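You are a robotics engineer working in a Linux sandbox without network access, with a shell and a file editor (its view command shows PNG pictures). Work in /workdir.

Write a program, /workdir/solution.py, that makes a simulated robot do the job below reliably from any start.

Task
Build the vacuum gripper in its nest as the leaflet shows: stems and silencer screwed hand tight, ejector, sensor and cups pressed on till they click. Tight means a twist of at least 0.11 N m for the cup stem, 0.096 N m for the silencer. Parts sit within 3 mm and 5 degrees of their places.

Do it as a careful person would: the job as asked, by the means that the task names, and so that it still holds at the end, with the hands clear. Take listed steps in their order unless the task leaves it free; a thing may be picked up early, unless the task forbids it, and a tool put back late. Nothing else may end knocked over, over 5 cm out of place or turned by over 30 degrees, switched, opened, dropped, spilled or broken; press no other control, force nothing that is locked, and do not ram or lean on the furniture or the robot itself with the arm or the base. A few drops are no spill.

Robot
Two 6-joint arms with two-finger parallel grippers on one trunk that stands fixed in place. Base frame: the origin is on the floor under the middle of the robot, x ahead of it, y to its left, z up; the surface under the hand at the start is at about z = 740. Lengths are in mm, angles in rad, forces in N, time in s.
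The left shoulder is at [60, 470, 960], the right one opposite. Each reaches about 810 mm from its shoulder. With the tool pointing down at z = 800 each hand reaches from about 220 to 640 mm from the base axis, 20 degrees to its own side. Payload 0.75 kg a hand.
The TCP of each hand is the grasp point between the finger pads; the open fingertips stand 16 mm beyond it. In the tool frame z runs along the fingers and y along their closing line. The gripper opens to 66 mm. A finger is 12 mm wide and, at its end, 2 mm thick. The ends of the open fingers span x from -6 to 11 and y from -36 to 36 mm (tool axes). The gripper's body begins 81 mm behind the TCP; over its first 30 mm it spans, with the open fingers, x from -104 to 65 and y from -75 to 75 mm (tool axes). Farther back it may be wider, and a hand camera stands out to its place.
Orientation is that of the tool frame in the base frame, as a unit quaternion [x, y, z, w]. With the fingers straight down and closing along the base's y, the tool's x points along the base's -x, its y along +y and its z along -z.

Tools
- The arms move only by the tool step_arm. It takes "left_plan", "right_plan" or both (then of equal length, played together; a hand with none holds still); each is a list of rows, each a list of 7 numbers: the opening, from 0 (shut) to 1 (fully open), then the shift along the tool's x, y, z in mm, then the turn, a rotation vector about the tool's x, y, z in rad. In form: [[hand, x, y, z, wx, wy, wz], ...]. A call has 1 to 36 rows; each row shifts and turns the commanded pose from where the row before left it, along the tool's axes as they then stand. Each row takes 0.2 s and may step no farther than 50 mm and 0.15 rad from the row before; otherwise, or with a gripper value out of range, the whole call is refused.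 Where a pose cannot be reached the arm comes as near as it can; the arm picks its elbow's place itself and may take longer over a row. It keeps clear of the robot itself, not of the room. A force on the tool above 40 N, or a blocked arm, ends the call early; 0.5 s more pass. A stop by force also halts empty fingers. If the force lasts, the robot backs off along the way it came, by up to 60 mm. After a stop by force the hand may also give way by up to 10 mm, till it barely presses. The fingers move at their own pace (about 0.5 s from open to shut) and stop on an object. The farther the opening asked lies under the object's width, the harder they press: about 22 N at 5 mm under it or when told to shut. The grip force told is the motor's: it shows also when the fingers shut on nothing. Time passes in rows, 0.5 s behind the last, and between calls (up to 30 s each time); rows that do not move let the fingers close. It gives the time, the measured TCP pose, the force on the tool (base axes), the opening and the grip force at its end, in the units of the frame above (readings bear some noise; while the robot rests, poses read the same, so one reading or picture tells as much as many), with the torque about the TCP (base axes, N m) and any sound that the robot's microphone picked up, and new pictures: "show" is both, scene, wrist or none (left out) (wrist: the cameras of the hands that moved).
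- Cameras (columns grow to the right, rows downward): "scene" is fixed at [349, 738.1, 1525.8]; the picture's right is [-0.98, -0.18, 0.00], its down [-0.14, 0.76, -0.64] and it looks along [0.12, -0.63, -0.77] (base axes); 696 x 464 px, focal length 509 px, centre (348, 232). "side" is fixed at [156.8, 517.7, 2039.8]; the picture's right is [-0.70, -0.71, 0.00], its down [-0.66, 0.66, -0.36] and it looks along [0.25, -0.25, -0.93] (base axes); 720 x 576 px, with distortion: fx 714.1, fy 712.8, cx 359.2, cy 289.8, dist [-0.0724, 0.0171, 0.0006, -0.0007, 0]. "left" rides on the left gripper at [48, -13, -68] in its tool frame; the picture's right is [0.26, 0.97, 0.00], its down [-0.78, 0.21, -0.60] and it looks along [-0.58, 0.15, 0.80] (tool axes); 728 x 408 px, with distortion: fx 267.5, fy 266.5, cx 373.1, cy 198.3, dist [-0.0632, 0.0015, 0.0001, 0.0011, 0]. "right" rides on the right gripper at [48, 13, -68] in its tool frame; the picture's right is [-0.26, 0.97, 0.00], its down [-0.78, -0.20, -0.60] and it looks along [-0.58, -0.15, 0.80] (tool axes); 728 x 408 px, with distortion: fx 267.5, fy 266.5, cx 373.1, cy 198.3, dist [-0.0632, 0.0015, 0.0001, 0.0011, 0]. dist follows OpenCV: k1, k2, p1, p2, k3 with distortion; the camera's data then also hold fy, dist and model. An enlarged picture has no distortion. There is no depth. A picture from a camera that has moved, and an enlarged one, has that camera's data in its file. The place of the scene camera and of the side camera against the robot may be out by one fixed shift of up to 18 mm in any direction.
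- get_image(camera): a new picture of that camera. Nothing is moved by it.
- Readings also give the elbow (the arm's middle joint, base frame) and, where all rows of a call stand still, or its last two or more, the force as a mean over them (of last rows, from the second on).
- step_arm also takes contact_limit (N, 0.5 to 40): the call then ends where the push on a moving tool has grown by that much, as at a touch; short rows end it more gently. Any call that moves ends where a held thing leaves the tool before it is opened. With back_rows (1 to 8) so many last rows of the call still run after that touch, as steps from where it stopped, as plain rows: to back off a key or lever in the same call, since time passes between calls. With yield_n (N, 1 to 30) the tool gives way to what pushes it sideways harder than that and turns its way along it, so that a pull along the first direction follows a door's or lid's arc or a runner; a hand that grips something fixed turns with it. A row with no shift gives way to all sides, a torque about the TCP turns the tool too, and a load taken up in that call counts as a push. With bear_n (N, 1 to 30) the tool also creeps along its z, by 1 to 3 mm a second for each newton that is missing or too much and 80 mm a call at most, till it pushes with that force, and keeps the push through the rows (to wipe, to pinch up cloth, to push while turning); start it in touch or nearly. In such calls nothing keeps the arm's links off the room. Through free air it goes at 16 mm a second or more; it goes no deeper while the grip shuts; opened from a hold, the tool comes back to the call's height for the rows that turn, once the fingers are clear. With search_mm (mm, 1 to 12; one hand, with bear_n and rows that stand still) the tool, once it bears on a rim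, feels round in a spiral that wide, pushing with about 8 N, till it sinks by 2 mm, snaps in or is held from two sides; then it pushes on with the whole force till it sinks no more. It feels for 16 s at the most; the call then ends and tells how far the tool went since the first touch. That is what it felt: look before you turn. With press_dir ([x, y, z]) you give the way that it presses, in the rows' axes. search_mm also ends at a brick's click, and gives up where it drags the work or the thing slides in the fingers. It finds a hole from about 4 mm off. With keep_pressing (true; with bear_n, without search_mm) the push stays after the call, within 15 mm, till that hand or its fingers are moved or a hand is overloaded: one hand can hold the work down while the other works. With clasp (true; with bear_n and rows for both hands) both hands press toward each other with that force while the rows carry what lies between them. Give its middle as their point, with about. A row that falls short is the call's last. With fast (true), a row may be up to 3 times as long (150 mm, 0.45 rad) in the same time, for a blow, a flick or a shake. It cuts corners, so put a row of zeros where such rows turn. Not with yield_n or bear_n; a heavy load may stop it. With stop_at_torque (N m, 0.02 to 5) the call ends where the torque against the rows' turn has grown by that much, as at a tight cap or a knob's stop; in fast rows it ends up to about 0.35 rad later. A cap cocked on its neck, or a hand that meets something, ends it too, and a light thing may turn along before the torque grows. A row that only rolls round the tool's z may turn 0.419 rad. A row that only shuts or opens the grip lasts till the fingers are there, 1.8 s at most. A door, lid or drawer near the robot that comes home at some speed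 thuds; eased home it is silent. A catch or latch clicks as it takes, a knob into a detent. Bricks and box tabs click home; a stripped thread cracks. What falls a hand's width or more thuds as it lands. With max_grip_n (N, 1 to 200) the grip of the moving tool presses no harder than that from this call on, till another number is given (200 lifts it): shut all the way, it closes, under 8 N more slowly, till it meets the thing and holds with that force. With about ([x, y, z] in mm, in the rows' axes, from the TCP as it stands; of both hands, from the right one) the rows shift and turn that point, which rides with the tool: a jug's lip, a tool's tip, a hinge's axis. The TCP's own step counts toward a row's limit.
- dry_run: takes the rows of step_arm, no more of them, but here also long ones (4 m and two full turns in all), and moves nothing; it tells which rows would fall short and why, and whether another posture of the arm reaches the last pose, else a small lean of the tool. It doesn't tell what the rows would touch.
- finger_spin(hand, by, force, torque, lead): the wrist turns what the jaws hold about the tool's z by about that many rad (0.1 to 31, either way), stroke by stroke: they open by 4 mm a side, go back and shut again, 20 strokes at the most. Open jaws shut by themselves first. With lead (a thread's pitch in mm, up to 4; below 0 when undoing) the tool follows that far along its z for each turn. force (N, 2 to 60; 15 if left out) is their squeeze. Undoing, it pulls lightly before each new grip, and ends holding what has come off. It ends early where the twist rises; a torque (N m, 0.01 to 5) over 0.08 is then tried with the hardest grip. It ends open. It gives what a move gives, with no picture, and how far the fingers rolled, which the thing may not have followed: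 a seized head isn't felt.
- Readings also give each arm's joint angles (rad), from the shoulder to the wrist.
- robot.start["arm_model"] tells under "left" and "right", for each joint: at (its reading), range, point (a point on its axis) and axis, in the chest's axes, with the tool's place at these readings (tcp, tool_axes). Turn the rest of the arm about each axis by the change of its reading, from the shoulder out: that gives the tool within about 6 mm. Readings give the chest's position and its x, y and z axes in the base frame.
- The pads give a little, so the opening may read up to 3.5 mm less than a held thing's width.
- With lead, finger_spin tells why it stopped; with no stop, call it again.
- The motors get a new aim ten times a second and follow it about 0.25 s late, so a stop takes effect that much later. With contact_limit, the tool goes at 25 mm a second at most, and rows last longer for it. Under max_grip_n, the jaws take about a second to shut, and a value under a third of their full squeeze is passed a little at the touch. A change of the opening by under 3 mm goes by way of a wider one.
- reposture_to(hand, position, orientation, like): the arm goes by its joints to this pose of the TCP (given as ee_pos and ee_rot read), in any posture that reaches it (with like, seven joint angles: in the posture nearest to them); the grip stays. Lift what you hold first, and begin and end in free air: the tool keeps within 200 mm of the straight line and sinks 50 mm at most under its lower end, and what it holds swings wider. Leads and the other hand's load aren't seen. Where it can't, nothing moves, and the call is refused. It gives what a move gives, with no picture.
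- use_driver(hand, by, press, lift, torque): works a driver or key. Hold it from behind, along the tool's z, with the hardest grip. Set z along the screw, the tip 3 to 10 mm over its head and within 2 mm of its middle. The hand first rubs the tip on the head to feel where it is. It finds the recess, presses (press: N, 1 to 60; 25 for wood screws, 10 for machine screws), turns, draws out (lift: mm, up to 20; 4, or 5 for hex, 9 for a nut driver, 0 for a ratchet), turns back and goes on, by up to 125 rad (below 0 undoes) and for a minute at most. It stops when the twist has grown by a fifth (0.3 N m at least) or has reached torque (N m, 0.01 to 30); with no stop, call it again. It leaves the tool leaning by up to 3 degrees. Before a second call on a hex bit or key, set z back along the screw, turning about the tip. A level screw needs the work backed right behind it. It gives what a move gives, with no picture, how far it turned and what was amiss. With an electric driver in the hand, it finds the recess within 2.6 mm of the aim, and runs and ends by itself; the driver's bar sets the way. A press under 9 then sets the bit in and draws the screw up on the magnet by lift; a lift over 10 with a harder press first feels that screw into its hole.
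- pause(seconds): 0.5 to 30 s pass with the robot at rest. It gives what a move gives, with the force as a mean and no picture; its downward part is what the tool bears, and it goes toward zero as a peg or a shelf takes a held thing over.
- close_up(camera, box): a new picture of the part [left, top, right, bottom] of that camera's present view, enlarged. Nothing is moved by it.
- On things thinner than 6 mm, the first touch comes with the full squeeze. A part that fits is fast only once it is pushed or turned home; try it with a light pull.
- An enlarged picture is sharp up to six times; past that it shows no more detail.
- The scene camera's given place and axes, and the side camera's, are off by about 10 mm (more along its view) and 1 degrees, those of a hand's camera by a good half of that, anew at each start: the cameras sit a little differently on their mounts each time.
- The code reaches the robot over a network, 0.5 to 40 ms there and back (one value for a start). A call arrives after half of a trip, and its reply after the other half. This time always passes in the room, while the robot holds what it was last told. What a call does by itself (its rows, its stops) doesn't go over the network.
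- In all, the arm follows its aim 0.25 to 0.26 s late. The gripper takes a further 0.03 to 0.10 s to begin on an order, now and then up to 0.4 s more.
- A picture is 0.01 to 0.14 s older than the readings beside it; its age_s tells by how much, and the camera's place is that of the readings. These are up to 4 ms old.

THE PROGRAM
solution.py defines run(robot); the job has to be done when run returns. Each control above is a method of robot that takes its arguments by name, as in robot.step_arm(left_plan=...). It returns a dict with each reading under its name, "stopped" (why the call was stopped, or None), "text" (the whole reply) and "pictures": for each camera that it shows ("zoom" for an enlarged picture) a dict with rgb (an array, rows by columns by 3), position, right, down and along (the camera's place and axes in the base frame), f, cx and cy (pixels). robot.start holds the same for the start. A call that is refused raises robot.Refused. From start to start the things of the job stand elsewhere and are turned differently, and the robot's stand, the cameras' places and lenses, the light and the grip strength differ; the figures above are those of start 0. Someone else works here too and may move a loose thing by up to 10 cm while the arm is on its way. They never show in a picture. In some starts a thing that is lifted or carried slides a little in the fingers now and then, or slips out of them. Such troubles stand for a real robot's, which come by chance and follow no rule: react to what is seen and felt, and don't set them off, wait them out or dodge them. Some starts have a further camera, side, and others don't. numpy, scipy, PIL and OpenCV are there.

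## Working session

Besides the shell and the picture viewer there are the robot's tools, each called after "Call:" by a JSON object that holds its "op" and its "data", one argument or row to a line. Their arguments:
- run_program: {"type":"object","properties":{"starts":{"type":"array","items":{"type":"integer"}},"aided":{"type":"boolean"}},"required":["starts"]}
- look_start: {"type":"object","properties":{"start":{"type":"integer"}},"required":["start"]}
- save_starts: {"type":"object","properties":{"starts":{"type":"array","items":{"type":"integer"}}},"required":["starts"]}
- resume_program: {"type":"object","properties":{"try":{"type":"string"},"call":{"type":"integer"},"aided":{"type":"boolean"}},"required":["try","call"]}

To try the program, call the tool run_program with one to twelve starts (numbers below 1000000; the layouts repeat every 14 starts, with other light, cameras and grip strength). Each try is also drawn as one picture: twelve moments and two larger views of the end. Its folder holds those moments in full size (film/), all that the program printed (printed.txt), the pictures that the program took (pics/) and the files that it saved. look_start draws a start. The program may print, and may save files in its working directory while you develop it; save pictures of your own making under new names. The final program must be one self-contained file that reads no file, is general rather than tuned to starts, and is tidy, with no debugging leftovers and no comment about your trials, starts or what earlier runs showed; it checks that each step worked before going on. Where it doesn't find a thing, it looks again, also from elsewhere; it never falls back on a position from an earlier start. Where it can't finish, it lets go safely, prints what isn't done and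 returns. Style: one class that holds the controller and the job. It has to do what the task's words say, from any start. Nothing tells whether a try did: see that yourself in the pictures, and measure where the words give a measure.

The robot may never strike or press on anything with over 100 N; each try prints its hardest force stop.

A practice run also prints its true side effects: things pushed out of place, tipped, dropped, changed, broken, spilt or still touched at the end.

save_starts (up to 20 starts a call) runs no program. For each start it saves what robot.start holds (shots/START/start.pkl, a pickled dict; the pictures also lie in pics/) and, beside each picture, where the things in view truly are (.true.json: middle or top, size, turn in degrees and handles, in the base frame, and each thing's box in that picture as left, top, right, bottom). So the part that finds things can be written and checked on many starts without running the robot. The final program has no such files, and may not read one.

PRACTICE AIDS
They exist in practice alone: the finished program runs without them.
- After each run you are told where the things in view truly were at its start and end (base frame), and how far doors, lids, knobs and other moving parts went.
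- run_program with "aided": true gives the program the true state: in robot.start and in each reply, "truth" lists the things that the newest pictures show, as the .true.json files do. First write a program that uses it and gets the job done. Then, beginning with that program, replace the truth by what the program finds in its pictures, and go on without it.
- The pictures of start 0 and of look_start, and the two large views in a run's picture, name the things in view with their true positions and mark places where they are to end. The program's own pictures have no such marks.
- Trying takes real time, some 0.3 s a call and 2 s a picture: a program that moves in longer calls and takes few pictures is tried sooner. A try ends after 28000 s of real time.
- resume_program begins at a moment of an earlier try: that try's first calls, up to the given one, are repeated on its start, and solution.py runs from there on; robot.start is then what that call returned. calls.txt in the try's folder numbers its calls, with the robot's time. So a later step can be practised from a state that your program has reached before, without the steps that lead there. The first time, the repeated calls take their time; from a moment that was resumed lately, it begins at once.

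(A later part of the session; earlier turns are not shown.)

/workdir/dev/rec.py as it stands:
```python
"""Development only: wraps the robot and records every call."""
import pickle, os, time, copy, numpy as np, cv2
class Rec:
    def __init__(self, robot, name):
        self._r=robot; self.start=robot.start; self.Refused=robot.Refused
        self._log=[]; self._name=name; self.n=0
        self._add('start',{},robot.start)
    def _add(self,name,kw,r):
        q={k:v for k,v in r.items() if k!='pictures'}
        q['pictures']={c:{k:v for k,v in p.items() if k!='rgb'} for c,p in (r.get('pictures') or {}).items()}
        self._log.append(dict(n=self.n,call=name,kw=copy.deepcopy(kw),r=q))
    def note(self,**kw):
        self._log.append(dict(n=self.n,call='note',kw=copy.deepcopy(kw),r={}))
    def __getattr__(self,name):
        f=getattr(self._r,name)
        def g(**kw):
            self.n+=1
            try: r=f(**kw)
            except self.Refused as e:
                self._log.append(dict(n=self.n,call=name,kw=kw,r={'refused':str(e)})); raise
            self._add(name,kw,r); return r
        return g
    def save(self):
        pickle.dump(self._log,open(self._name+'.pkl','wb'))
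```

```bash
cd /workdir; sed -n 322,436p dev/part2.py
```

```text
    def frame_in_view(self, arm):
        """The frame's pose in the camera's axes; as calibrated, where too little of it shows."""
        view = self.look(arm)
        for reach, doubt in ((6, sigmas(4, 1.5)), (15, sigmas(10, 4))):
            fit = self.see_frame(arm, view, reach, doubt)
            if fit.share > .6 and fit.count > 30:
                return fit.T
        return inv(camera(arm)) @ arm.frame

    def see_mouth(self, arm, slot, frame=None):
        """Measure the held part and its place in one picture. Gives the frame's pose as the arm reckons it here."""
        frame, doubt = (self.frame_in_view(arm), 2) if frame is None else (inv(camera(arm)) @ frame, .6)
        part = inv(arm.mount) @ arm.held.T
        close = self.zoom_on(arm, slot.kind, part, 12, max(apply(inv(frame), part[:3, 3])[2], 0))
        self.see_held(arm, close, 8)
        return camera(arm) @ self.see_seat(arm, slot, close, frame, doubt, placed(slot.kind.shapes, inv(arm.mount) @ arm.held.T))

    def height_of(self, arm, slot):
        """How far the part in a slot stands above its seat, or None if none is there. Notes where the seat is."""
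        kind, slot.filled = slot.kind, True
        frame = self.frame_in_view(arm)
        close = self.zoom_on(arm, kind, frame @ pose(t=slot.at + 4 * UP), 12, slot.at[2] + 4)
        frame = self.see_seat(arm, slot, close, frame, 2, placed(kind.hull, frame @ pose(t=slot.at)))
        blockers = own_blockers(arm) + self.hulls(frame, slot)
        fit = max((fit_pose(close, kind.shapes, frame @ pose(rot(UP * spin), slot.at + UP * z), sigmas((.5, .5, 2), (2, 2, 15)), blockers)
                   for z in np.arange(0, kind.mouth - kind.seat + kind.spigot, 2.5) for spin in kind.spins), key=lambda fit: fit.merit)
        slot.filled, slot.seat = fit.score > .5, apply(camera(arm) @ frame, slot.at)
        return (inv(frame) @ fit.T)[2, 3] - slot.at[2] if slot.filled else None

    def calibrate(self, arm, near):
        """Look at the fingers and at the frame from several sides, and fit the arm's errors to that."""
        hand, sights, views = None, [], []
        for dx, dy in ((0, 0), (-100, 0), (0, -150), (0, 150), (-100, -150), (-100, 150)):
            view = self.visit(arm, lookout(arm, np.array([near[0] + dx, near[1] + dy, FRAME_Z]), 300))
            hand = hand or self.see_fingers(arm, view)
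            arm.mount = inv(hand.T) if hand else arm.mount
            fit = find_frame(view, camera(arm), own_blockers(arm))
            if fit and fit.share > .7 and fit.count > 150:
                break
        else:
            raise RuntimeError('the frame is not found')
        arm.frame = camera(arm) @ fit.T
        for distance, turn, lean in ((200, 45, 10), (220, -45, 25), (230, 0, 35), (260, 20, 0), (260, -20, 15), (0, 0, 0)):
            if fit.share > .7:
                sights.append((arm.q, fit))
                views.append((view, fit.T, own_blockers(arm)))
                adjust(arm, hand, sights)
            if hand and len(sights) >= 4 or not distance:
                break
            view = self.visit(arm, lookout(arm, arm.frame[:3, 3], distance, turn * DEG, lean * DEG))
            hand = hand or self.see_fingers(arm, view)
            fit = self.see_frame(arm, view, 12, sigmas(10, 3))
        if not hand or len(sights) < 3:
            raise RuntimeError(f'the {arm.name} arm cannot be calibrated')
        return views

    def survey(self):
        """Calibrate both arms, tell the frame's ends apart by their holes, and list the slots in the leaflet's order."""
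        self.park(self.right)
        self.park(self.left)
        views = self.calibrate(self.left, (540, 150))
        senses = [pose(), pose(rot(UP * np.pi))]
        counts = [sum(fit_pose(view, FRAME, T @ sense, sigmas(1, .3), blockers, 1., 'blue', 0).count for view, T, blockers in views)
                  for sense in senses]
        self.left.frame = self.left.frame @ senses[np.argmax(counts)]
        self.calibrate(self.right, self.left.frame[:2, 3])
        if self.right.frame[:3, 0] @ self.left.frame[:3, 0] < 0:
            self.right.frame = self.right.frame @ senses[1]
        corners = sorted(CORNERS, key=lambda xy: -flat(apply(self.left.frame, (*xy, 0)) - self.left.points[1]))
        places = [(SILENCER, (0, 0)), (EJECTOR, (0, 43)), (SENSOR, (0, -43))]
        places += [(kind, xy) for kind in (STEM, CUP) for xy in corners]
        self.slots = [Record(kind=kind, at=np.array([*xy, kind.seat], float), filled=False, done=False, seat=None, way=None)
                      for kind, xy in places]

    # ------------------------------------------------------------ fetching

    def find(self, arm, kind, point):
        """Look for a loose part of that kind round a point. Gives where it stands and what is around it, or None."""
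        view = self.visit(arm, lookout(arm, np.array([*point[:2], HOLDER_Z]), 290))
        eye = camera(arm)
        loose = [patch for colour in ('red', 'green', 'warm') for patch in patches(view, eye, colour, HOLDER_Z + 20)
                 if not over_frame(arm.frame, patch.at, 5) and not self.on_frame(arm, eye, patch)]
        likely = [patch for patch in loose if patch.colour == kind.colour and patch.yellow == (kind is EJECTOR)]
        for patch in sorted(likely, key=lambda patch: flat(patch.at[:2] - point[:2]))[:6]:
            base = self.identify(arm, kind, patch)
            if base is not None:
                posts = [(*other.at[:2], 20 if other.colour == 'red' else 13, HOLDER_Z + 33) for other in loose if other is not patch]
                posts += [(*apply(arm.frame, (x, y, 0))[:2], r, FRAME_Z) for x, y, r in FRAME_POSTS]
                return Record(kind=kind, base=base, posts=posts + self.posts(arm))
        return None

    def on_frame(self, arm, eye, patch):
        """Whether a patch is one of the parts already fitted."""
        return any(crossed(planes, eye[:3, 3], patch.at[None], 6, 2)[0] for planes in self.hulls(arm.frame))

    def identify(self, arm, kind, patch):
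        """Where the part of a patch stands, in a holder or on the table, if it is of that kind."""
        def guess(kind, z):
            top = z + (27 if kind is SENSOR else .6 * kind.height)
            return inv(camera(arm)) @ pose(t=patch.at + patch.ray * (top - patch.at[2]) / patch.ray[2] + UP * (z - top))

        rivals = [(other, HOLDER_Z + 1) for other in (STEM, SILENCER) if kind in (STEM, SILENCER)] or [(kind, HOLDER_Z + 1)]
        rivals += [(CUP, TABLE_Z)] * (kind is CUP)
        close = self.zoom_on(arm, kind, guess(kind, HOLDER_Z), 12)
        fits = [fit_part(close, other, guess(other, z), sigmas((6, 6, 3), (1.5, 1.5, 15)), own_blockers(arm), 10) for other, z in rivals]
        best = np.argmax([fit.merit for fit in fits])
        return apply(camera(arm), fits[best].T[:3, 3]) if rivals[best][0] is kind and fits[best].score > .5 else None

    def take(self, arm, part, lean, yaw):
        kind, base = part.kind, part.base
        self.travel(arm, raised(gripping(kind, base, yaw, lean), 45), 56)
        guess = inv(camera(arm)) @ pose(t=base)
        fit = fit_part(self.zoom_on(arm, kind, guess, 14), kind, guess, sigmas((8, 8, 3), (1, 1, 15)), own_blockers(arm), 12)
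        if fit.score < .5:
```

```bash
cd /workdir; sed -n 1,330p dev/part1.py
```

```text
"""Builds the vacuum gripper in its nest.

Each arm is calibrated by looking at its own fingers and at the gripper frame. Parts are found by colour and
then measured by laying their outline onto enlarged pictures of the hand cameras. The left hand fits them all;
the right hand brings the cups that it cannot reach. Where a hole is too far for an upright hand, the hand
leans, and screws by swinging round the part's axis. Lengths are in mm, angles in rad.
"""
from types import SimpleNamespace as Record

import cv2
import numpy as np
from scipy.ndimage import gaussian_filter1d, minimum_filter1d
from scipy.optimize import least_squares
from scipy.spatial import ConvexHull
from scipy.spatial.transform import Rotation

UP = np.array([0., 0., 1.])
DEG = np.pi / 180
TURN = 2 * np.pi


# ---------------------------------------------------------------- poses

def rot(v):
    return cv2.Rodrigues(np.asarray(v, float))[0]


def rotvec(R):
    return Rotation.from_matrix(R).as_rotvec()


def pose(R=None, t=(0, 0, 0)):
    T = np.eye(4)
    T[:3, 3] = t
    if R is not None:
        T[:3, :3] = R
    return T


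def twist(x):
    return pose(rot(x[3:6]), x[:3])


def untwist(T):
    return np.r_[T[:3, 3], rotvec(T[:3, :3])]


def inv(T):
    return pose(T[:3, :3].T, -T[:3, :3].T @ T[:3, 3])


def apply(T, points):
    return np.asarray(points, float) @ T[:3, :3].T + T[:3, 3]


def unit(v):
    return v / np.maximum(np.linalg.norm(v, axis=-1, keepdims=True), 1e-12)


def flat(v):
    """The length of a vector seen from above."""
    return np.hypot(v[..., 0], v[..., 1])


def squared(M):
    u, _, v = np.linalg.svd(M)
    return u @ v


def shifted(T, d):
    return pose(t=d) @ T


def raised(T, dz):
    return shifted(T, UP * dz)


def swung(T, point, turn):
    """T turned by a rotation vector about a point."""
    return pose(t=point) @ pose(rot(turn)) @ pose(t=-np.asarray(point)) @ T


def facing(yaw, lean):
    """Tool axes with the fingers down and their tips leaning towards the bearing yaw."""
    return rot(UP * yaw) @ rot([0, np.pi - lean, 0])


def yaw_of(T):
    return np.arctan2(-T[0, 1], T[1, 1])


def tilt_of(T):
    return np.arccos(min(T[2, 2], 1))


def sigmas(mm, degrees):
    return np.r_[np.broadcast_to(mm, 3), np.broadcast_to(degrees, 3) * DEG]


def root_of(weight, floor):
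    """The square root of a weight matrix, with some doubt of its own added."""
    spread = np.linalg.inv(weight + np.diag(sigmas(100, 50) ** -2.)) + np.diag(floor ** 2)
    return np.linalg.cholesky(np.linalg.inv(spread)).T


# ---------------------------------------------------------------- shapes
# A shape has convex solids (rows of planes) and gives its contour as seen from a point:
# positions, tangents, outward directions, and whether they lie on the silhouette.

def corners_of(xs, ys, zs):
    return [(x, y, z) for x in xs for y in ys for z in zs]


def circle(radius, step):
    n = max(12, int(TURN * radius / step))
    a = np.arange(n) * TURN / n
    return np.c_[np.cos(a), np.sin(a), 0 * a], np.c_[-np.sin(a), np.cos(a), 0 * a]


def spaced(p, q, step):
    n = int(np.linalg.norm(q - p) / step) + 1
    return p + (q - p) * ((np.arange(n) + .5) / n)[:, None]


def block(corners, creases=True, keep=None):
    """The convex hull of some corners."""
    corners = np.array(corners, float)
    hull = ConvexHull(corners)
    faces = hull.equations
    edges = [(*corners[np.delete(hull.simplices[a], k)], faces[a, :3], faces[b, :3])
             for a in range(len(faces)) for k, b in enumerate(hull.neighbors[a])
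             if a < b and faces[a, :3] @ faces[b, :3] < .9999]
    edges = [edge for edge in edges if np.linalg.norm(edge[1] - edge[0]) > 3]
    grazing = .2 if creases else 0

    def contour(eye, step):
        for p, q, a, b in edges:
            P = spaced(p, q, step)
            sight = unit(eye - P)
            fa, fb = sight @ a > grazing, sight @ b > grazing
            m = fa | fb if creases else fa != fb
            if keep:
                m &= keep(P)
            one = np.ones((m.sum(), 1))
            yield P[m], one * unit(q - p), one * (a + b), (fa != fb)[m]

    return Record(solids=[faces[np.unique(faces.round(4), axis=0, return_index=True)[1]]], contour=contour)


def bar(xs, ys, zs, bevel):
    """A box with bevelled edges."""
    corners = np.array(corners_of(xs, ys, zs), float)
    inward = np.sign(corners.mean(0) - corners) * bevel
    return block(np.vstack([corners + inward * (1 - axis) for axis in np.eye(3)]))


def ring(centre, radius):
    """A level circle on a face: the rim of a hole, or a mark."""
    def contour(eye, step):
        if eye[2] > centre[2]:
            out, along = circle(radius, step / 2)
            yield np.array(centre) + out * radius, along, -out, np.zeros(len(out), bool)

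    return Record(solids=[], contour=contour)


def lathed(profile):
    """A body of revolution about z, from (radius, height) pairs going up."""
    p = np.vstack([[0, profile[0][1]], profile, [0, profile[-1][1]]]).astype(float)
    d = unit(np.diff(p, axis=0))
    normal = np.c_[d[:, 1], -d[:, 0]]
    solids = []
    for (r0, z0), (r1, z1) in zip(p, p[1:]):
        if z1 > z0:
            k = (r1 - r0) / (z1 - z0)
            wall = np.c_[circle(10, np.pi)[0] - k * UP, np.full(20, k * z0 - .99 * r0)] / np.hypot(1, k)
            solids.append(np.vstack([wall, [0, 0, 1, -z1], [0, 0, -1, z0]]))

    def contour(eye, step):
        for i in range(1, len(p) - 1):
            out, along = circle(p[i, 0], step)
            P = out * p[i, 0] + UP * p[i, 1]
            A, B = [out * n[0] + UP * n[1] for n in normal[i - 1:i + 1]]
            fa, fb = ((eye - P) * A).sum(1) > 0, ((eye - P) * B).sum(1) > 0
            m = fa | fb
            yield P[m], along[m], (A + B)[m], (fa != fb)[m]
            k = normal[i] @ (p[i] - [0, eye[2]]) / (normal[i, 0] * flat(eye) + 1e-9)
            if d[i, 1] > 0 and np.linalg.norm(p[i + 1] - p[i]) >= 1.5 and abs(k) < 1:
                line = spaced(p[i], p[i + 1], step)
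                one = np.ones((len(line), 1))
                for a in np.arctan2(eye[1], eye[0]) + np.arccos(k) * np.array([-1, 1]):
                    e = np.array([[np.cos(a), np.sin(a), 0], UP])
                    yield line @ e, one * (d[i] @ e), one * (normal[i] @ e), np.ones(len(line), bool)

    return Record(solids=solids, contour=contour)


def placed(shapes, T):
    """The solids of the shapes, moved by T."""
    return [planes @ inv(T) for shape in shapes for planes in shape.solids]


def moved(shape, offset):
    def contour(eye, step):
        for P, *rest in shape.contour(eye - offset, step):
            yield (P + offset, *rest)

    return Record(solids=placed([shape], pose(t=offset)), contour=contour)


def crossed(planes, eye, points, grow, reach=1.):
    """Which of the sight lines from eye to the points pass through a convex solid."""
    a = planes[:, :3] @ eye + planes[:, 3] - grow
    b = (points - eye) @ planes[:, :3].T
    t = -a / np.where(abs(b) < 1e-9, 1e-9, b)
    return np.where(b < -1e-9, t, 0).max(1).clip(0) < np.where(b >= -1e-9, t, reach).min(1).clip(None, reach)


def outline(shapes, eye, step):
    """The visible contour of the shapes: points, tangents, outward directions, silhouette flags."""
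    P, T, N, rim = [np.concatenate(x) for x in zip(*[c for shape in shapes for c in shape.contour(eye, step)])]
    solids = [planes for shape in shapes for planes in shape.solids]
    seen = np.ones(len(P), bool)
    for planes in solids:
        seen &= ~crossed(planes, eye, P, -.1)
    P, T, N, rim = P[seen], T[seen], N[seen], rim[seen]
    out = np.cross(T, P - eye)
    out = unit(out * np.sign((out * N).sum(1))[:, None])
    for planes in solids:
        rim &= ~crossed(planes, eye, P + .6 * out, 0, 9)
    return P, T, out, rim


def cloud(corners, step):
    """Points spread over the convex hull of some corners."""
    corners = np.array(corners, float)
    P = np.vstack([corners] + [spaced(corners[face[k - 1]], corners[face[k]], step)
                               for face in ConvexHull(corners).simplices for k in range(3)])
    return P[np.unique(np.rint(1.5 * P / step), axis=0, return_index=True)[1]]


# ---------------------------------------------------------------- pictures

def view_of(picture):
    """A picture with its camera."""
    rgb = np.asarray(picture['rgb'], np.float32)
    axes = squared(np.array([picture[k] for k in ('right', 'down', 'along')]).T)
    return Record(rgb=rgb, size=np.array(rgb.shape[1::-1]), place=pose(axes, picture['position']), maps=None,
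                  f=np.array([picture['f'], picture.get('fy', picture['f'])], float),
                  centre=np.array([picture['cx'], picture['cy']], float) - .5,
                  dist=np.array(picture.get('dist', np.zeros(5)), float))


def project(view, P):
    depth = np.maximum(P[..., 2], 1e-3)
    x, y = P[..., 0] / depth, P[..., 1] / depth
    k1, k2, p1, p2, k3 = view.dist
    r = np.minimum(x * x + y * y, 3.5)
    g = 1 + r * (k1 + r * (k2 + r * k3))
    return np.stack([x * g + 2 * p1 * x * y + p2 * (r + 2 * x * x),
                     y * g + 2 * p2 * x * y + p1 * (r + 2 * y * y)], -1) * view.f + view.centre


def rays(view, pixels):
    pixels = np.atleast_2d(np.array(pixels, float))
    P = np.c_[(pixels - view.centre) / view.f, np.ones(len(pixels))]
    for _ in range(30):
        P[:, :2] += (pixels - project(view, P)) / view.f
    return unit(P)


def in_sight(view, P, blockers=()):
    """Which points (camera axes) lie in the picture and behind none of the blockers."""
    u = project(view, P)
    seen = (u > 3).all(1) & (u < view.size - 4).all(1) & (P[:, 2] > 15)
    for planes in blockers:
        seen &= ~crossed(planes, np.zeros(3), P, .5)
    return seen


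def colour_map(view, name):
    """How much each pixel has the named colour, from 0 to 1, judged against the grey of the table."""
    if view.maps is None:
        rgb = cv2.GaussianBlur(view.rgb, (0, 0), .7)
        some = rgb[::4, ::4].reshape(-1, 3)
        bright = some.mean(1)
        grey = some[(np.ptp(some, axis=1) < .3 * bright) & (bright >= np.percentile(bright, 60)) & (bright < 245)]
        table = np.median(grey, 0) if len(grey) > 50 else np.full(3, 140.)
        r, g, b = np.moveaxis(rgb * table.mean() / table, 2, 0)
        light = (r + g + b) / 3 / table.mean()

        def over(p, q, low, high):
            return np.clip(((p - q) / (p + q + 20) - low) / (high - low), 0, 1)

        view.maps = dict(blue=over(b, r, .1, .3), green=over(g, r, .06, .2) * over(g, b, 0, .08),
                         red=over(r, g, .14, .28), warm=over(r, b, .05, .17) * (1 - over(r, g, .16, .26)),
                         yellow=over(g, b, .3, .45), dark=np.clip((.75 - light) / .3, 0, 1),
                         white=np.clip((light - 1.15) / .15, 0, 1))
    return view.maps[name].astype(np.float32)


def sample(image, pixels):
    at = np.asarray(pixels, np.float32)
    at = at if at.ndim == 3 else at[None]
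    return cv2.remap(image, at[..., 0], at[..., 1], cv2.INTER_LINEAR, borderMode=cv2.BORDER_REPLICATE)


def crossings(view, pixels, normals, reach, colour):
    """Along each normal, in half pixels from -reach on: the strength of the edge there (1 is clear)."""
    image = view.rgb if colour is None else colour_map(view, colour)
    s = np.arange(-reach - 1, reach + 1.1, .5)
    line = pixels[:, None] + s[None, :, None] * normals[:, None]
    aside = np.c_[-normals[:, 1], normals[:, 0]][:, None]
    profile = sum(sample(image, line + k * aside) for k in (-1.5, 0, 1.5)) / 3
    drop = profile[:, :-4] - profile[:, 4:]
    return s[2:-2], np.linalg.norm(drop, axis=2) / 8 if colour is None else drop / .15


def nearest_edges(view, pixels, normals, reach, colour):
    """How far along each normal the nearest strong edge lies, and whether there is one."""
    s, strength = crossings(view, pixels, normals, reach + 1.5, colour)
    mid = strength[:, 1:-1]
    score = mid * (mid >= strength[:, :-2]) * (mid > strength[:, 2:]) * np.exp(-.5 * (s[1:-1] / reach) ** 2)
    rows, k = np.arange(len(pixels)), score.argmax(1) + 1
    a, b, c = strength[rows, k - 1], strength[rows, k], strength[rows, k + 1]
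    return s[k] + .25 * (a - c) / np.minimum(a - 2 * b + c, -1e-9), (score.max(1) > 0) & (b > 1)


def fit_pose(view, shapes, guess, doubt, blockers=(), step=.7, colour=None, reach=0.):
    """The pose of shapes in a camera's axes, found by laying their outline onto the picture's edges.
```

```bash
cd /workdir; sed -n 330,642p dev/part1.py; cat dev/harness.py; cat dev/short.sh dev/build.sh; cat solution.py
```

```text
    """The pose of shapes in a camera's axes, found by laying their outline onto the picture's edges.

    With a colour, the silhouette is first drawn to that colour's border, from reach (mm) away and then ever less.
    Without, poses round about are tried for how well the whole contour meets edges (merit).
    doubt tells how far the guess may be out, in its own axes. score and share are the parts of the contour and
    of the silhouette that lie on an edge in the end.
    """
    fit = Record(T=guess, x=np.zeros(6), weight=np.zeros((6, 6)), share=0, score=0, count=0, merit=0)
    scale = view.f[0] / np.linalg.norm(guess[:3, 3])
    near = max(2., .25 * scale)

    def contour(silhouette):
        P, along, out, rim = outline(shapes, inv(fit.T)[:3, 3], step)
        use = in_sight(view, apply(fit.T, P), blockers) & (rim | (not silhouette))
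        if use.sum() < 10:
            raise LookupError
        P, along, out = P[use], along[use], out[use]
        u, ahead, outside = [project(view, apply(fit.T, P + .05 * d)) for d in (0, along, out)]
        normals = unit(ahead - u)[:, ::-1] * [-1, 1]
        normals *= np.sign(((outside - u) * normals).sum(1))[:, None]
        J = np.stack([((project(view, apply(guess @ twist(fit.x + e * h), P)) - u) * normals).sum(1) / h
                      for e, h in zip(np.eye(6), sigmas(1e-3, 1e-3))], 1)
        return u, normals, J, rim[use]

    def shift(dx):
        fit.x = fit.x + dx
        fit.T = guess @ twist(fit.x)

    def draw(pixels, border=None):
        u, normals, J, rim = contour(border is not None)
        offset, found = nearest_edges(view, u, normals, pixels, border)
        dx = np.zeros(6)
        for k in range(6):
            spread = max(pixels / 3 * .7 ** k, .2 * near)
            w = found / (1 + ((J @ dx - offset) / spread) ** 2) ** 2 / (spread * (2 if border else 3)) ** 2
            fit.weight = J.T @ (w[:, None] * J)
            dx = np.linalg.solve(fit.weight + np.diag(doubt ** -2.), J.T @ (w * offset) - fit.x / doubt ** 2)
        shift(dx)
        return found & (abs(J @ dx - offset) < .45 * near), rim

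    def search(pixels):
        u, normals, J, _ = contour(False)
        s, strength = crossings(view, u, normals, 5 * pixels, None)
        strength = np.log1p(strength ** 2).astype(np.float32)
        moves = np.linalg.cholesky(np.linalg.inv(J.T @ J / len(J) / (pixels / 2) ** 2 + np.diag(doubt ** -2.)))
        chance, best, rows = np.random.default_rng(0), np.zeros((1, 6)), np.arange(len(J))
        for size in (1, .7, .5, .35, .25, .17, .1):
            blurred = gaussian_filter1d(strength, size * pixels * .5, axis=1)
            tries = best[chance.integers(len(best), size=1000)] + size * chance.normal(size=(1000, 6)) @ moves.T
            tries = np.vstack([best, tries])
            at = np.clip(np.rint(2 * (tries @ J.T - s[0])), 0, len(s) - 1).astype(int)
            merit = blurred[rows, at].mean(1) - .01 * (((fit.x + tries) / doubt) ** 2).sum(1)
            best = tries[np.argsort(-merit)[:30]]
        fit.merit = merit.max()
        shift(best[0])

    try:
        if colour:
            pixels = min(reach * scale, 60)
            while pixels > 1.5 * near:
                draw(pixels, colour)
                pixels *= .6
            draw(1.5 * near, colour)
            draw(1.5 * near)
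        else:
            for pixels in (scale, .6 * scale, .4 * scale):
                search(max(pixels, 2.))
        good, rim = draw(near if colour else near / 2)
    except LookupError:
        return fit
    fit.count, fit.score, fit.share = int(good.sum()), good.mean(), good[rim].sum() / max(rim.sum(), 1)
    return fit


def centred(view, shapes, T, colour, reach):
    """T moved across the picture, by reach (mm) at most, to where the shapes best cover that colour."""
    scale = view.f[0] / T[2, 3]
    shrink = min(1, 2 / scale)
    image = cv2.resize(colour_map(view, colour), None, fx=shrink, fy=shrink, interpolation=cv2.INTER_AREA)
    u = (project(view, apply(T, outline(shapes, inv(T)[:3, 3], 2.)[0])) + .5) * shrink - .5
    corner = np.floor(u.min(0)) - 6
    mask = np.zeros((np.ptp(u, axis=0) + 14).astype(int)[::-1], np.float32)
    cv2.fillConvexPoly(mask, cv2.convexHull(np.rint(u - corner).astype(np.int32)), 1)
    mask = 1.7 * mask - .7 * cv2.dilate(mask, np.ones((9, 9)))
    cover = cv2.filter2D(image, -1, mask, anchor=(0, 0), borderType=cv2.BORDER_CONSTANT)
    offsets = (np.indices(cover.shape)[::-1].reshape(2, -1).T - corner) / (scale * shrink)
    cover = cover.ravel() * np.clip(1 - .5 * (flat(offsets) / reach) ** 4, 0, 1)
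    return shifted(T, (*offsets[cover.argmax()], 0)) if cover.max() > 0 else T


def fit_part(view, kind, guess, doubt, blockers, reach):
    """A part's pose in the camera's axes, from a guess and from where its colour lies."""
    starts = [guess, centred(view, kind.coloured, guess, kind.colour, reach)]
    if np.linalg.norm(starts[1][:3, 3] - guess[:3, 3]) < .7:
        del starts[1]
    fits = [fit_pose(view, kind.shapes, T @ pose(rot(UP * spin)), doubt, blockers)
            for T in starts for spin in kind.spins]
    return max(fits, key=lambda fit: fit.merit)


# ---------------------------------------------------------------- the things of the job
# The frame's origin is the middle of its top; y points towards the ejector's hole.
# A part's origin is the middle of the face that it seats on, with z up.

TABLE_Z, HOLDER_Z, FRAME_Z = 740., 758., 794.
CORNERS = [(49, -78), (49, 78), (-49, -78), (-49, 78)]
HOLES = {(0, 0): 5.4, (0, 43): 6.8, (0, -43): 4.6, **dict.fromkeys(CORNERS, 5.9)}
FRAME = [bar(xs, ys, (-18, 0), .6) for xs, ys in (((-64, 64), (63, 93)), ((-64, 64), (-93, -63)), ((-20, 20), (-63, 63)))]
FRAME += [ring((*xy, 0), radius) for xy, radius in HOLES.items()]
PAD = np.array([3., 0., 11.])  # the middle of the fingertips, in the tool's axes


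def kind_of(name, colour, shapes, radius, height, spigot, grip, **more):
    """A kind of part. It is held at the height grip with the point pad of the fingers, and its spigot enters
    at the height mouth over the frame. It is screwed to the twist tight, or pressed with up to force."""
    usual = dict(coloured=shapes, spins=[0], pad=PAD, seat=0, mouth=0, tight=None, force=None, lean=0,
                 posts=[(radius + .5, height)], hull=[lathed([(radius + 1, 0), (radius + 1, height + 1)])])
    return Record(name=name, colour=colour, shapes=shapes, radius=radius, height=height, spigot=spigot, grip=grip,
                  **{**usual, **more})


HEXAGON = [(r * np.cos(a), r * np.sin(a), z) for a in np.arange(6) * 60 * DEG for r, z in ((10.4, .6), (10.4, 5.4), (9.7, 6))]
SILENCER = kind_of('silencer', 'warm', [lathed([(9, 6), (9, 27), (7, 30)]), block(HEXAGON)], 9, 30, 7, 14,
                   spins=np.array([0, 20, 40]) * DEG, tight=.096)
EJECTOR = kind_of('ejector', 'warm', [lathed([(10.2, 0), (11, .8), (11, 5), (11, 7), (11, 23.2), (10.2, 24)]),
                                      ring((0, 0, 24.2), 5)], 11, 24, 13, 13, force=24)
SENSOR = kind_of('sensor', 'green', [lathed([(8.2, 0), (9, .8), (9, 25.2), (8.2, 26), (6.5, 26), (6.5, 28.2), (5.7, 29)])],
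                 9, 29, 11, 14, coloured=[lathed([(6.5, 26), (6.5, 28.2), (5.7, 29)])], force=20)
STEM = kind_of('stem', 'warm', [lathed([(10, 0), (10.8, 1.2), (10.8, 16.8), (10, 18), (7.5, 18), (7.5, 23.2), (6.8, 24),
                                        (4, 24), (4, 31.5), (3, 33)])], 11, 33, 8, 10,
               posts=[(11, 18), (7.5, 24), (4, 33)], tight=.11)
CUP = kind_of('cup', 'red', [lathed([(9, 0), (9, 11), (15, 14), (15, 15), (10.5, 18), (15, 21), (15, 22), (11.5, 24),
                                     (18, 29), (17.5, 29.6)])], 18, 29.6, 0, 29,
              pad=np.array([1.5, 0., -2.]), seat=24, mouth=33, force=12, lean=19 * DEG)


def gripping(kind, base, yaw, lean):
    """The tool's pose to hold a part that stands at base."""
    R = facing(yaw, lean)
    return pose(R, base + UP * kind.grip - R @ kind.pad)


# ---------------------------------------------------------------- the hand, in the tool's axes

WEDGE = np.array([(8.05, 0, 16), (-2.1, 0, 16), (7.8, 1.8, 16), (-2, 1, 16),
                  (15.5, 3.8, -25), (-16.1, 3.8, -25), (16, 19.8, -25), (-16, 19.8, -25)])
KNUCKLE = np.array([(x, y, z) for x, z in ((16, -22), (26, -46), (27, -56), (20, -75), (-26, -75), (-26, -50), (-16, -22))
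                    for y in (5, 26)], float)
FINGER_POINTS = np.vstack([cloud(WEDGE, 4), cloud(KNUCKLE, 7)])
BODY_POINTS = np.vstack([cloud(corners_of(*box), 12) for box in (
    ((-22, 31), (-75, 75), (-96, -68)), ((-110, -35), (-22, 22), (-130, -86)), ((-35, 25), (-30, 30), (-200, -96)))])
CAMERA_POINTS = cloud(corners_of((-9, 9), (-9, 9), (-19, 0)), 4)


def both_sides(points, width):
    return [(points + [0, width / 2, 0]) * [1, side, 1] for side in (-1, 1)]


def fingers(width):
    return [block(corners, creases=False, keep=lambda P: P[:, 2] > -8) for corners in both_sides(WEDGE, width)]


def own_blockers(arm):
    """What of the hand lies in its camera's view."""
    return placed([block(c) for c in both_sides(WEDGE, arm.width) + both_sides(KNUCKLE, arm.width)], inv(arm.mount))


def hand_points(arm, width):
    return np.vstack([*both_sides(FINGER_POINTS, width), BODY_POINTS, apply(arm.mount, CAMERA_POINTS)])


def clearance(P, posts):
    """How far points keep from upright cylinders (x, y, radius, top)."""
    return min([np.maximum(np.hypot(P[:, 0] - x, P[:, 1] - y) - r, P[:, 2] - top).min() for x, y, r, top in posts] + [99])


# ---------------------------------------------------------------- an arm
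# q are joint readings. read() is the tool's pose as the robot reckons it, tool() where it truly is.

JOINTS = [0, 1, 3, 4, 5, 6]
STIFFNESS = np.array([43., 265., 227., 10., 37., 10.4])  # N m / rad


def arm_of(name, start):
    """An arm's kinematics, its calibration, what it was last told and what it holds."""
    model = start['arm_model'][name]
    chest = pose(squared(np.array(start['chest axes']).T), start['chest position'])
    arm = Record(name=name, home=np.array(model['at'])[JOINTS], limits=np.array(model['range'])[JOINTS],
                 points=apply(chest, np.array(model['point'])[JOINTS]),
                 axes=unit(np.array(model['axis'])[JOINTS]) @ chest[:3, :3].T,
                 rest=chest @ pose(squared(np.array(model['tool_axes']).T), model['tcp']),
                 lens=view_of(start['pictures'][name]), offsets=np.zeros(6), trim=np.zeros(6), friction=np.ones(6),
                 sense=np.zeros(6), last_slide=np.zeros(6), opening=66., command=None, astray=True, frame=None, held=None)
    arm.zero = chain(arm, np.zeros(6))
    take_readings(arm, start)
    arm.aim = arm.q
    arm.drawn_mount = arm.mount = inv(read(arm, arm.q)) @ arm.lens.place
    return arm


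def take_readings(arm, reply):
    T = pose(Rotation.from_quat(reply[arm.name + '_ee_rot']).as_matrix(), reply[arm.name + '_ee_pos'])
    q = np.array(reply[arm.name + '_joint angles'])[JOINTS]
    J, U = jacobian(arm, q) / sigmas(.06, .05)[:, None], read(arm, q)
    miss = np.r_[T[:3, 3] - U[:3, 3], rotvec(T[:3, :3] @ U[:3, :3].T)] / sigmas(.06, .05)
    arm.q = q + np.linalg.solve(J.T @ J + np.eye(6) / .0007 ** 2, J.T @ miss)
    arm.width, arm.twist = reply[arm.name + '_gripper_width'], reply[arm.name + '_torque'][2]


def chain(arm, q):
    R, t, axes, points = np.eye(3), np.zeros(3), [], []
    for axis, point, angle in zip(arm.axes, arm.points, q - arm.home):
        axes.append(R @ axis)
        points.append(R @ point + t)
        turn = rot(axis * angle)
        R, t = R @ turn, t + R @ (point - turn @ point)
    return pose(R, t) @ arm.rest, np.array(axes), np.array(points)


def read(arm, q):
    return chain(arm, q)[0]


def tool(arm, q=None):
    return read(arm, (arm.q if q is None else q) + arm.offsets)


def camera(arm):
    return tool(arm) @ arm.mount


def bearing(arm, point):
    return np.arctan2(point[1] - arm.points[1, 1], point[0] - arm.points[1, 0])


def jacobian(arm, q, point=(0, 0, 0)):
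    T, axes, points = chain(arm, q)
    return np.vstack([np.cross(axes, apply(T, point) - points).T, axes.T])


def solve(arm, T):
    """Joint readings that put the tool at T, or as near as it reaches; elbow up and wrist unflipped."""
    zero, axes, points = arm.zero
    upper, fore = points[2] - points[1], points[4] - points[2]
    a, b = np.linalg.norm(upper), np.linalg.norm(fore)
    wrist = apply(T @ inv(zero), points[4]) - points[1]
    bend = np.arccos(np.clip((wrist @ wrist - a * a - b * b) / (2 * a * b), -1, .98))
    crook = np.arctan2(upper[0], upper[2])
    lean = np.arctan2(flat(wrist), wrist[2]) - np.arctan2(b * np.sin(bend), a + b * np.cos(bend))
    q = np.array([np.arctan2(wrist[1], wrist[0]) * np.sign(axes[0, 2]), lean - crook, bend + crook, 0, 0, 0])
    M = read(arm, q)[:3, :3].T @ T[:3, :3]
    angles = np.arctan2(M[1, 2], M[0, 2]), np.arccos(np.clip(M[2, 2], -1, 1)), np.arctan2(M[2, 1], -M[2, 0])
    q[3:] = angles * np.sign([axes[3, 2], axes[4, 1], axes[5, 2]])
    return q - arm.offsets


def easy(arm, T):
    """Whether the arm gets there well bent, with the wrist not straight and no joint at its stop."""
    q = solve(arm, T)
    return q[2] > .5 and q[4] > .35 and abs(q[3]) < 2.2 and (abs(q - arm.limits.mean(1)) < np.ptp(arm.limits, axis=1) / 2 - .1).all()


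def slack(arm, q):
    """How far beyond its command a joint comes to rest, for weight and friction: that band's middle and half width."""
    lever = -jacobian(arm, q)[2] / 1000
    low = np.array([-.003, .011 * lever[1], 0, -.0035, .03 * lever[4] - .002, -.0035])
    high = np.array([.003, .008 + .056 * lever[1], .014, .0035, .03 * lever[4] + .006, .003])
    return (low + high) / 2 + arm.trim, (high - low) / 2 * arm.friction


def learn(arm, before):
    """After a move through free air, put each joint's miss down to its band, so that the next move makes it good."""
    miss = np.clip(arm.q - arm.aim, -.012, .012)
    slid = ((arm.q - before) * arm.sense > .002) & (abs(arm.sense) > .99)
    half = slack(arm, arm.q)[1]
    turned_back = slid & (arm.sense * arm.last_slide < 0) & (abs(arm.q - before) < .15)
    arm.friction = np.clip(arm.friction * (1 - .15 * turned_back * np.clip(miss * arm.sense / half, -1, 1)), .5, 1.5)
    arm.trim = np.clip(arm.trim + miss + arm.sense * (slack(arm, arm.q)[1] - half), -.03, .03)
    arm.last_slide = np.where(slid, arm.sense, arm.last_slide)
    arm.aim = arm.aim + miss


def inch(arm, point, goal):
    """Joint readings that bring a point of the tool to a goal nearby, by the shoulder and the wrist alone."""
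    q = arm.q.copy()
    for _ in range(3):
        J = jacobian(arm, q + arm.offsets, point)[:3, [1, 3, 4]]
        q[[1, 3, 4]] += np.linalg.solve(J.T @ J + 100 * np.eye(3), J.T @ (goal - apply(tool(arm, q), point)))
    return q


def adjust(arm, hand, sights):
    """Fit the joints' offsets, the camera's mount and the frame's place to the sights of the fingers and the frame."""
    prior = np.r_[np.full(6, 2.5 * DEG), sigmas(6, .7), 100, 100, 4, .5]
    start = np.r_[arm.offsets, untwist(arm.mount @ inv(arm.drawn_mount)), arm.frame[:3, 3], yaw_of(arm.frame)]
    centre = np.r_[np.zeros(12), start[12:14], FRAME_Z, start[15]]
    roots = [root_of(fit.weight, sigmas(.6, .15)) for _, fit in sights]
    hand_root = hand and root_of(hand.weight, sigmas(.15, .1))

    def unpack(x):
        return x[:6], twist(x[6:12]) @ arm.drawn_mount, pose(rot(UP * x[15]), x[12:15])

    def misses(x):
        offsets, mount, frame = unpack(x)
        out = [(x - centre) / prior] + ([hand_root @ untwist(inv(mount @ hand.T))] if hand else [])
        for (q, fit), root in zip(sights, roots):
            r = root @ untwist(inv(read(arm, q + offsets) @ mount @ fit.T) @ frame)
            out.append(r / (1 + r @ r / 16) ** .25)
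        return np.concatenate(out)

    arm.offsets, arm.mount, arm.frame = unpack(least_squares(misses, start, x_scale=prior, max_nfev=20).x)


"""development: logging, overlays and checkpoints round the final program"""
import sys,pickle,time,traceback,io,os; sys.path.insert(0,'/workdir/dev')
import final
from dbg import *
from rec import Rec
KINDS=dict(silencer=SILENCER,ejector=EJECTOR,sensor=SENSOR,stem=STEM,cup=CUP)
TRUE=dict(silencer='silencer',ejector='ejector',sensor='sensor',stem='cup stem',cup='suction')
class P(pickle.Pickler):
    def persistent_id(s,o): return next((k for k,v in KINDS.items() if v is o),None)
class U(pickle.Unpickler):
    def persistent_load(s,k): return KINDS[k]
def f1(x): return '['+' '.join('%.1f'%v for v in np.ravel(x))+']'
class Dev(Assembler):
    until=None
    def __init__(s,robot,state=None):
        s.rb=Rec(robot,'log'); s.t0=time.time(); s.truth=[]; s.time=0; s.out=open('dev.txt','w'); s.out2=open('moves.txt','w'); s.fits=[]; s.depth=0
        if state:
            s.__dict__.update(U(open(state,'rb')).load()); s.robot=s.rb
        else: super().__init__(s.rb)
        raw=final.fit_pose
        def logged(view,shapes,guess,doubt,blockers=(),step=.7,colour=None,reach=0.):
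            f=raw(view,shapes,guess,doubt,blockers,step,colour,reach); f.args=(view,shapes,guess,doubt,blockers); s.pending.append(f); return f
        s.pending=[]; final.fit_pose=logged
    def say(s,*a): print('#%d t%.0f'%(s.rb.n,s.time),*a,file=s.out,flush=True)
    def call(s,c,**kw):
        r=super().call(c,**kw)
        if r.get('truth'): s.truth=r['truth']
        s.time=r.get('time',s.time)
        if r.get('heard') or r.get('stopped'): s.say('   !!',c,r.get('heard'),r.get('stopped'))
        extra=[l for l in r['text'].split('\n') if 'short' in l or 'reach' in l]
        if extra: s.say('   ??',extra)
        return r
    def true(s,name,near=None):
        L=[t for t in s.truth if name in t['name'] and 'holder' not in t['name']]
        if near is not None: L.sort(key=lambda t:np.linalg.norm(np.array(t['centre'][:2])-near[:2]))
        return L and '%s y%d t%d z%s'%([int(x) for x in L[0]['centre']],L[0]['yaw'],L[0]['tilt'],[int(x) for x in L[0]['foot_top_z']])
    def overlay(s,name,key=lambda f:f.merit):
        F,s.pending=s.pending,[]
        if not F: return ''
        groups={}
        for f in F: groups.setdefault((id(f.args[0]),next((k for k,v in KINDS.items() if v.shapes is f.args[1]),'frame')),[]).append(f)
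        ims={}; txt=[]
        for (v,k),G in groups.items():
            f=max(G,key=key) if k!='frame' else max(G,key=lambda f:f.count*f.share**2); view=f.args[0]
            ims[v]=draw(view,f.args[1],f.T,ims.get(v),blockers=f.args[4],col=(0,255,255) if k!='frame' else (255,0,255))
            txt.append('%s:%.2f/%.2f/%d'%(k[:4],f.score if f.merit else f.share,f.merit,f.count))
            s.fits.append(dict(n=s.rb.n,name=name,kind=k,cx=view.centre[0],guess=f.args[2],doubt=f.args[3],blockers=f.args[4],T=f.T,score=f.score,merit=f.merit))
        for j,im in enumerate(ims.values()): cv2.imwrite('o%04d_%s%s.jpg'%(s.rb.n,name,j or ''),im)
        return ' '.join(txt)
    def checkpoint(s,name):
        P(open('cp%d.pkl'%s.rb.n,'wb')).dump({k:s.__dict__[k] for k in s.__dict__ if k not in('rb','robot','t0','out','out2','pending','fits','depth')}); s.say('CHECKPOINT',name,'real %.0f'%(time.time()-s.t0)); s.rb.save()
    def jump(s,arm,q):
        old=arm.command; q0=arm.q; t=s.time; super().jump(arm,q)
        if old is not None: print('#%d'%s.rb.n,'jump',arm.name,'%.1fs'%(s.time-t),'lag',f1((q0-solve(arm,old)-arm.offsets)*1e3),'moved',f1((arm.q-q0)*1e3),'trim',f1(arm.trim*2e3),'fr',f1(arm.friction),file=s.out2,flush=True)
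    def play(s,arm,steps,free=True,fast=False):
        q0=arm.q; super().play(arm,steps,free,fast); print('#%d'%s.rb.n,sys._getframe(1).f_code.co_name[:6],sys._getframe(2).f_code.co_name[:6],len(steps),'want',f1((steps[-1][0]-q0)*1e3),'miss',f1((arm.q-steps[-1][0])*1e3),'tcp',f1(tool(arm)[:3,3]-tool(arm,steps[-1][0])[:3,3]),file=s.out2,flush=True)
    def see_fingers(s,arm,view):
        f=super().see_fingers(arm,view); s.say(' fingers',s.overlay('fingers'),f and f1(d6(inv(f.T)@inv(arm.drawn_mount)))); return f
    def calibrate(s,arm,near):
        s.say('senses',[f.count for f in s.pending]); s.pending=[]
        V=super().calibrate(arm,near); s.say('calibrated',arm.name,s.overlay('calib'),f1(arm.offsets/DEG),f1(d6(arm.frame)),s.true('frame')); return V
    def identify(s,arm,kind,patch):
        b=super().identify(arm,kind,patch); s.say(' identify',arm.name,kind.name,f1(patch.at),s.overlay('id'),b is not None and f1(b),s.true(TRUE[kind.name],patch.at)); return b
    def take(s,arm,part,lean,yaw):
        s.say(' take',arm.name,'lean %.0f turn %.0f'%(lean/DEG,(yaw-bearing(arm,part.base))/DEG))
        try: super().take(arm,part,lean,yaw)
        finally: s.say(' taken w',arm.width,s.overlay('take'),arm.held and f1(d6(gripping(part.kind,np.zeros(3),yaw,lean)@arm.held.T)),arm.held and f1(arm.held.origin-part.base),s.true(TRUE[part.kind.name],part.base))
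    def set_down(s,arm,base,yaw):
        super().set_down(arm,base,yaw); s.say(' set down',f1(base),s.overlay('set'))
    def see_mouth(s,arm,slot,frame=None):
        H=arm.held.T
        try: F=super().see_mouth(arm,slot,frame)
        finally: txt=s.overlay('mouth')
        X=inv(F)@tool(arm)@arm.held.T; k=slot.kind
        s.say('  mouth',txt,'tip',f1(apply(X,-UP*k.spigot)-[*slot.at[:2],k.mouth]),'tilt',f1(X[:2,2]/DEG),'dH',f1(apply(arm.held.T,-UP*k.spigot)-apply(H,-UP*k.spigot)),'dF',f1(apply(F,slot.at)-apply(arm.frame if frame is None else frame,slot.at)),'ft %.1f'%(tilt_of(F)/DEG),s.true(TRUE[k.name],apply(F,slot.at))); return F
    def aim_at(s,arm,point,goal):
        n=s.rb.n; m=super().aim_at(arm,point,goal); s.say('  aim %.2f in %d'%(m,s.rb.n-n)); return m
    def screw(s,arm,slot,seat):
        n=s.rb.n
        try: ok=super().screw(arm,slot,seat); return ok
        finally: s.say('  screw %.2f turns'%(slot.turned/TURN),' '.join('%d'%round(e['r']['left_torque'][2]*100) for e in s.rb._log if e['n']>n and 'left_torque' in e['r'] and e['r']['left_gripper_width']<2*slot.kind.radius+2))
    def press(s,arm,point,most,travel):
        n=s.rb.n; z=apply(tool(arm),point); ok=super().press(arm,point,most,travel); s.say('  press',ok,s.rb.n-n,f1(apply(tool(arm),point)-z),s.rb._log[-1]['r'].get('left_ft_force')); return ok
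    def height_of(s,arm,slot):
        try: h=super().height_of(arm,slot)
        finally: txt=s.overlay('height')
        s.say('  height',h if h is None else '%.2f'%h,txt,s.true(TRUE[slot.kind.name],slot.seat),'frame',s.true('frame')); return h
    def engage(s,arm,slot):
        b=bearing(arm,apply(arm.frame,slot.at)); w=slot.way; s.checkpoint('held'); s.say(' engage lean %.0f'%(w.lean/DEG),f1((np.array([w.low,w.yaw,w.high])-b)/DEG)); super().engage(arm,slot)
    def fit(s,slot):
        if s.until is not None and [x is slot for x in s.slots].index(True)>=s.until: raise KeyboardInterrupt
        s.checkpoint('%s %s'%(slot.kind.name,slot.at[:2]))
        try: super().fit(slot)
        except RuntimeError as e: s.say('TROUBLE',e); raise
def go(robot,state=None,cls=Dev):
    d=cls(robot,state)
    try: d.run()
    except KeyboardInterrupt: pass
    except Exception: traceback.print_exc(); d.say(traceback.format_exc())
    finally:
        d.rb.save(); pickle.dump(d.fits,open('fits.pkl','wb')); print('calls',d.rb.n,'sim %.0f real %.0f'%(d.time,time.time()-d.t0))
#!/bin/bash
# compact view of a run's dev.txt
sed -E 's/ dH \[[^]]*\]//; s/ frame \[.*\] y(-?[0-9]+) t([0-9]+) z.*/ F y\1 t\2/; s/ z\[[^]]*\]//; s/(fram|sile|ejec|sens|stem|cup):([0-9.]+)\/[0-9.]+\/([0-9]+)/\1:\2/g' "$@"
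#!/bin/bash
cd /workdir; cat dev/part1.py dev/part2.py > dev/final.py; python3 -c "import sys; sys.path.insert(0,'dev'); import final"
import sys; sys.path.insert(0,'/workdir/dev')
import harness
harness.Dev.until=4
def run(robot): harness.go(robot)
```

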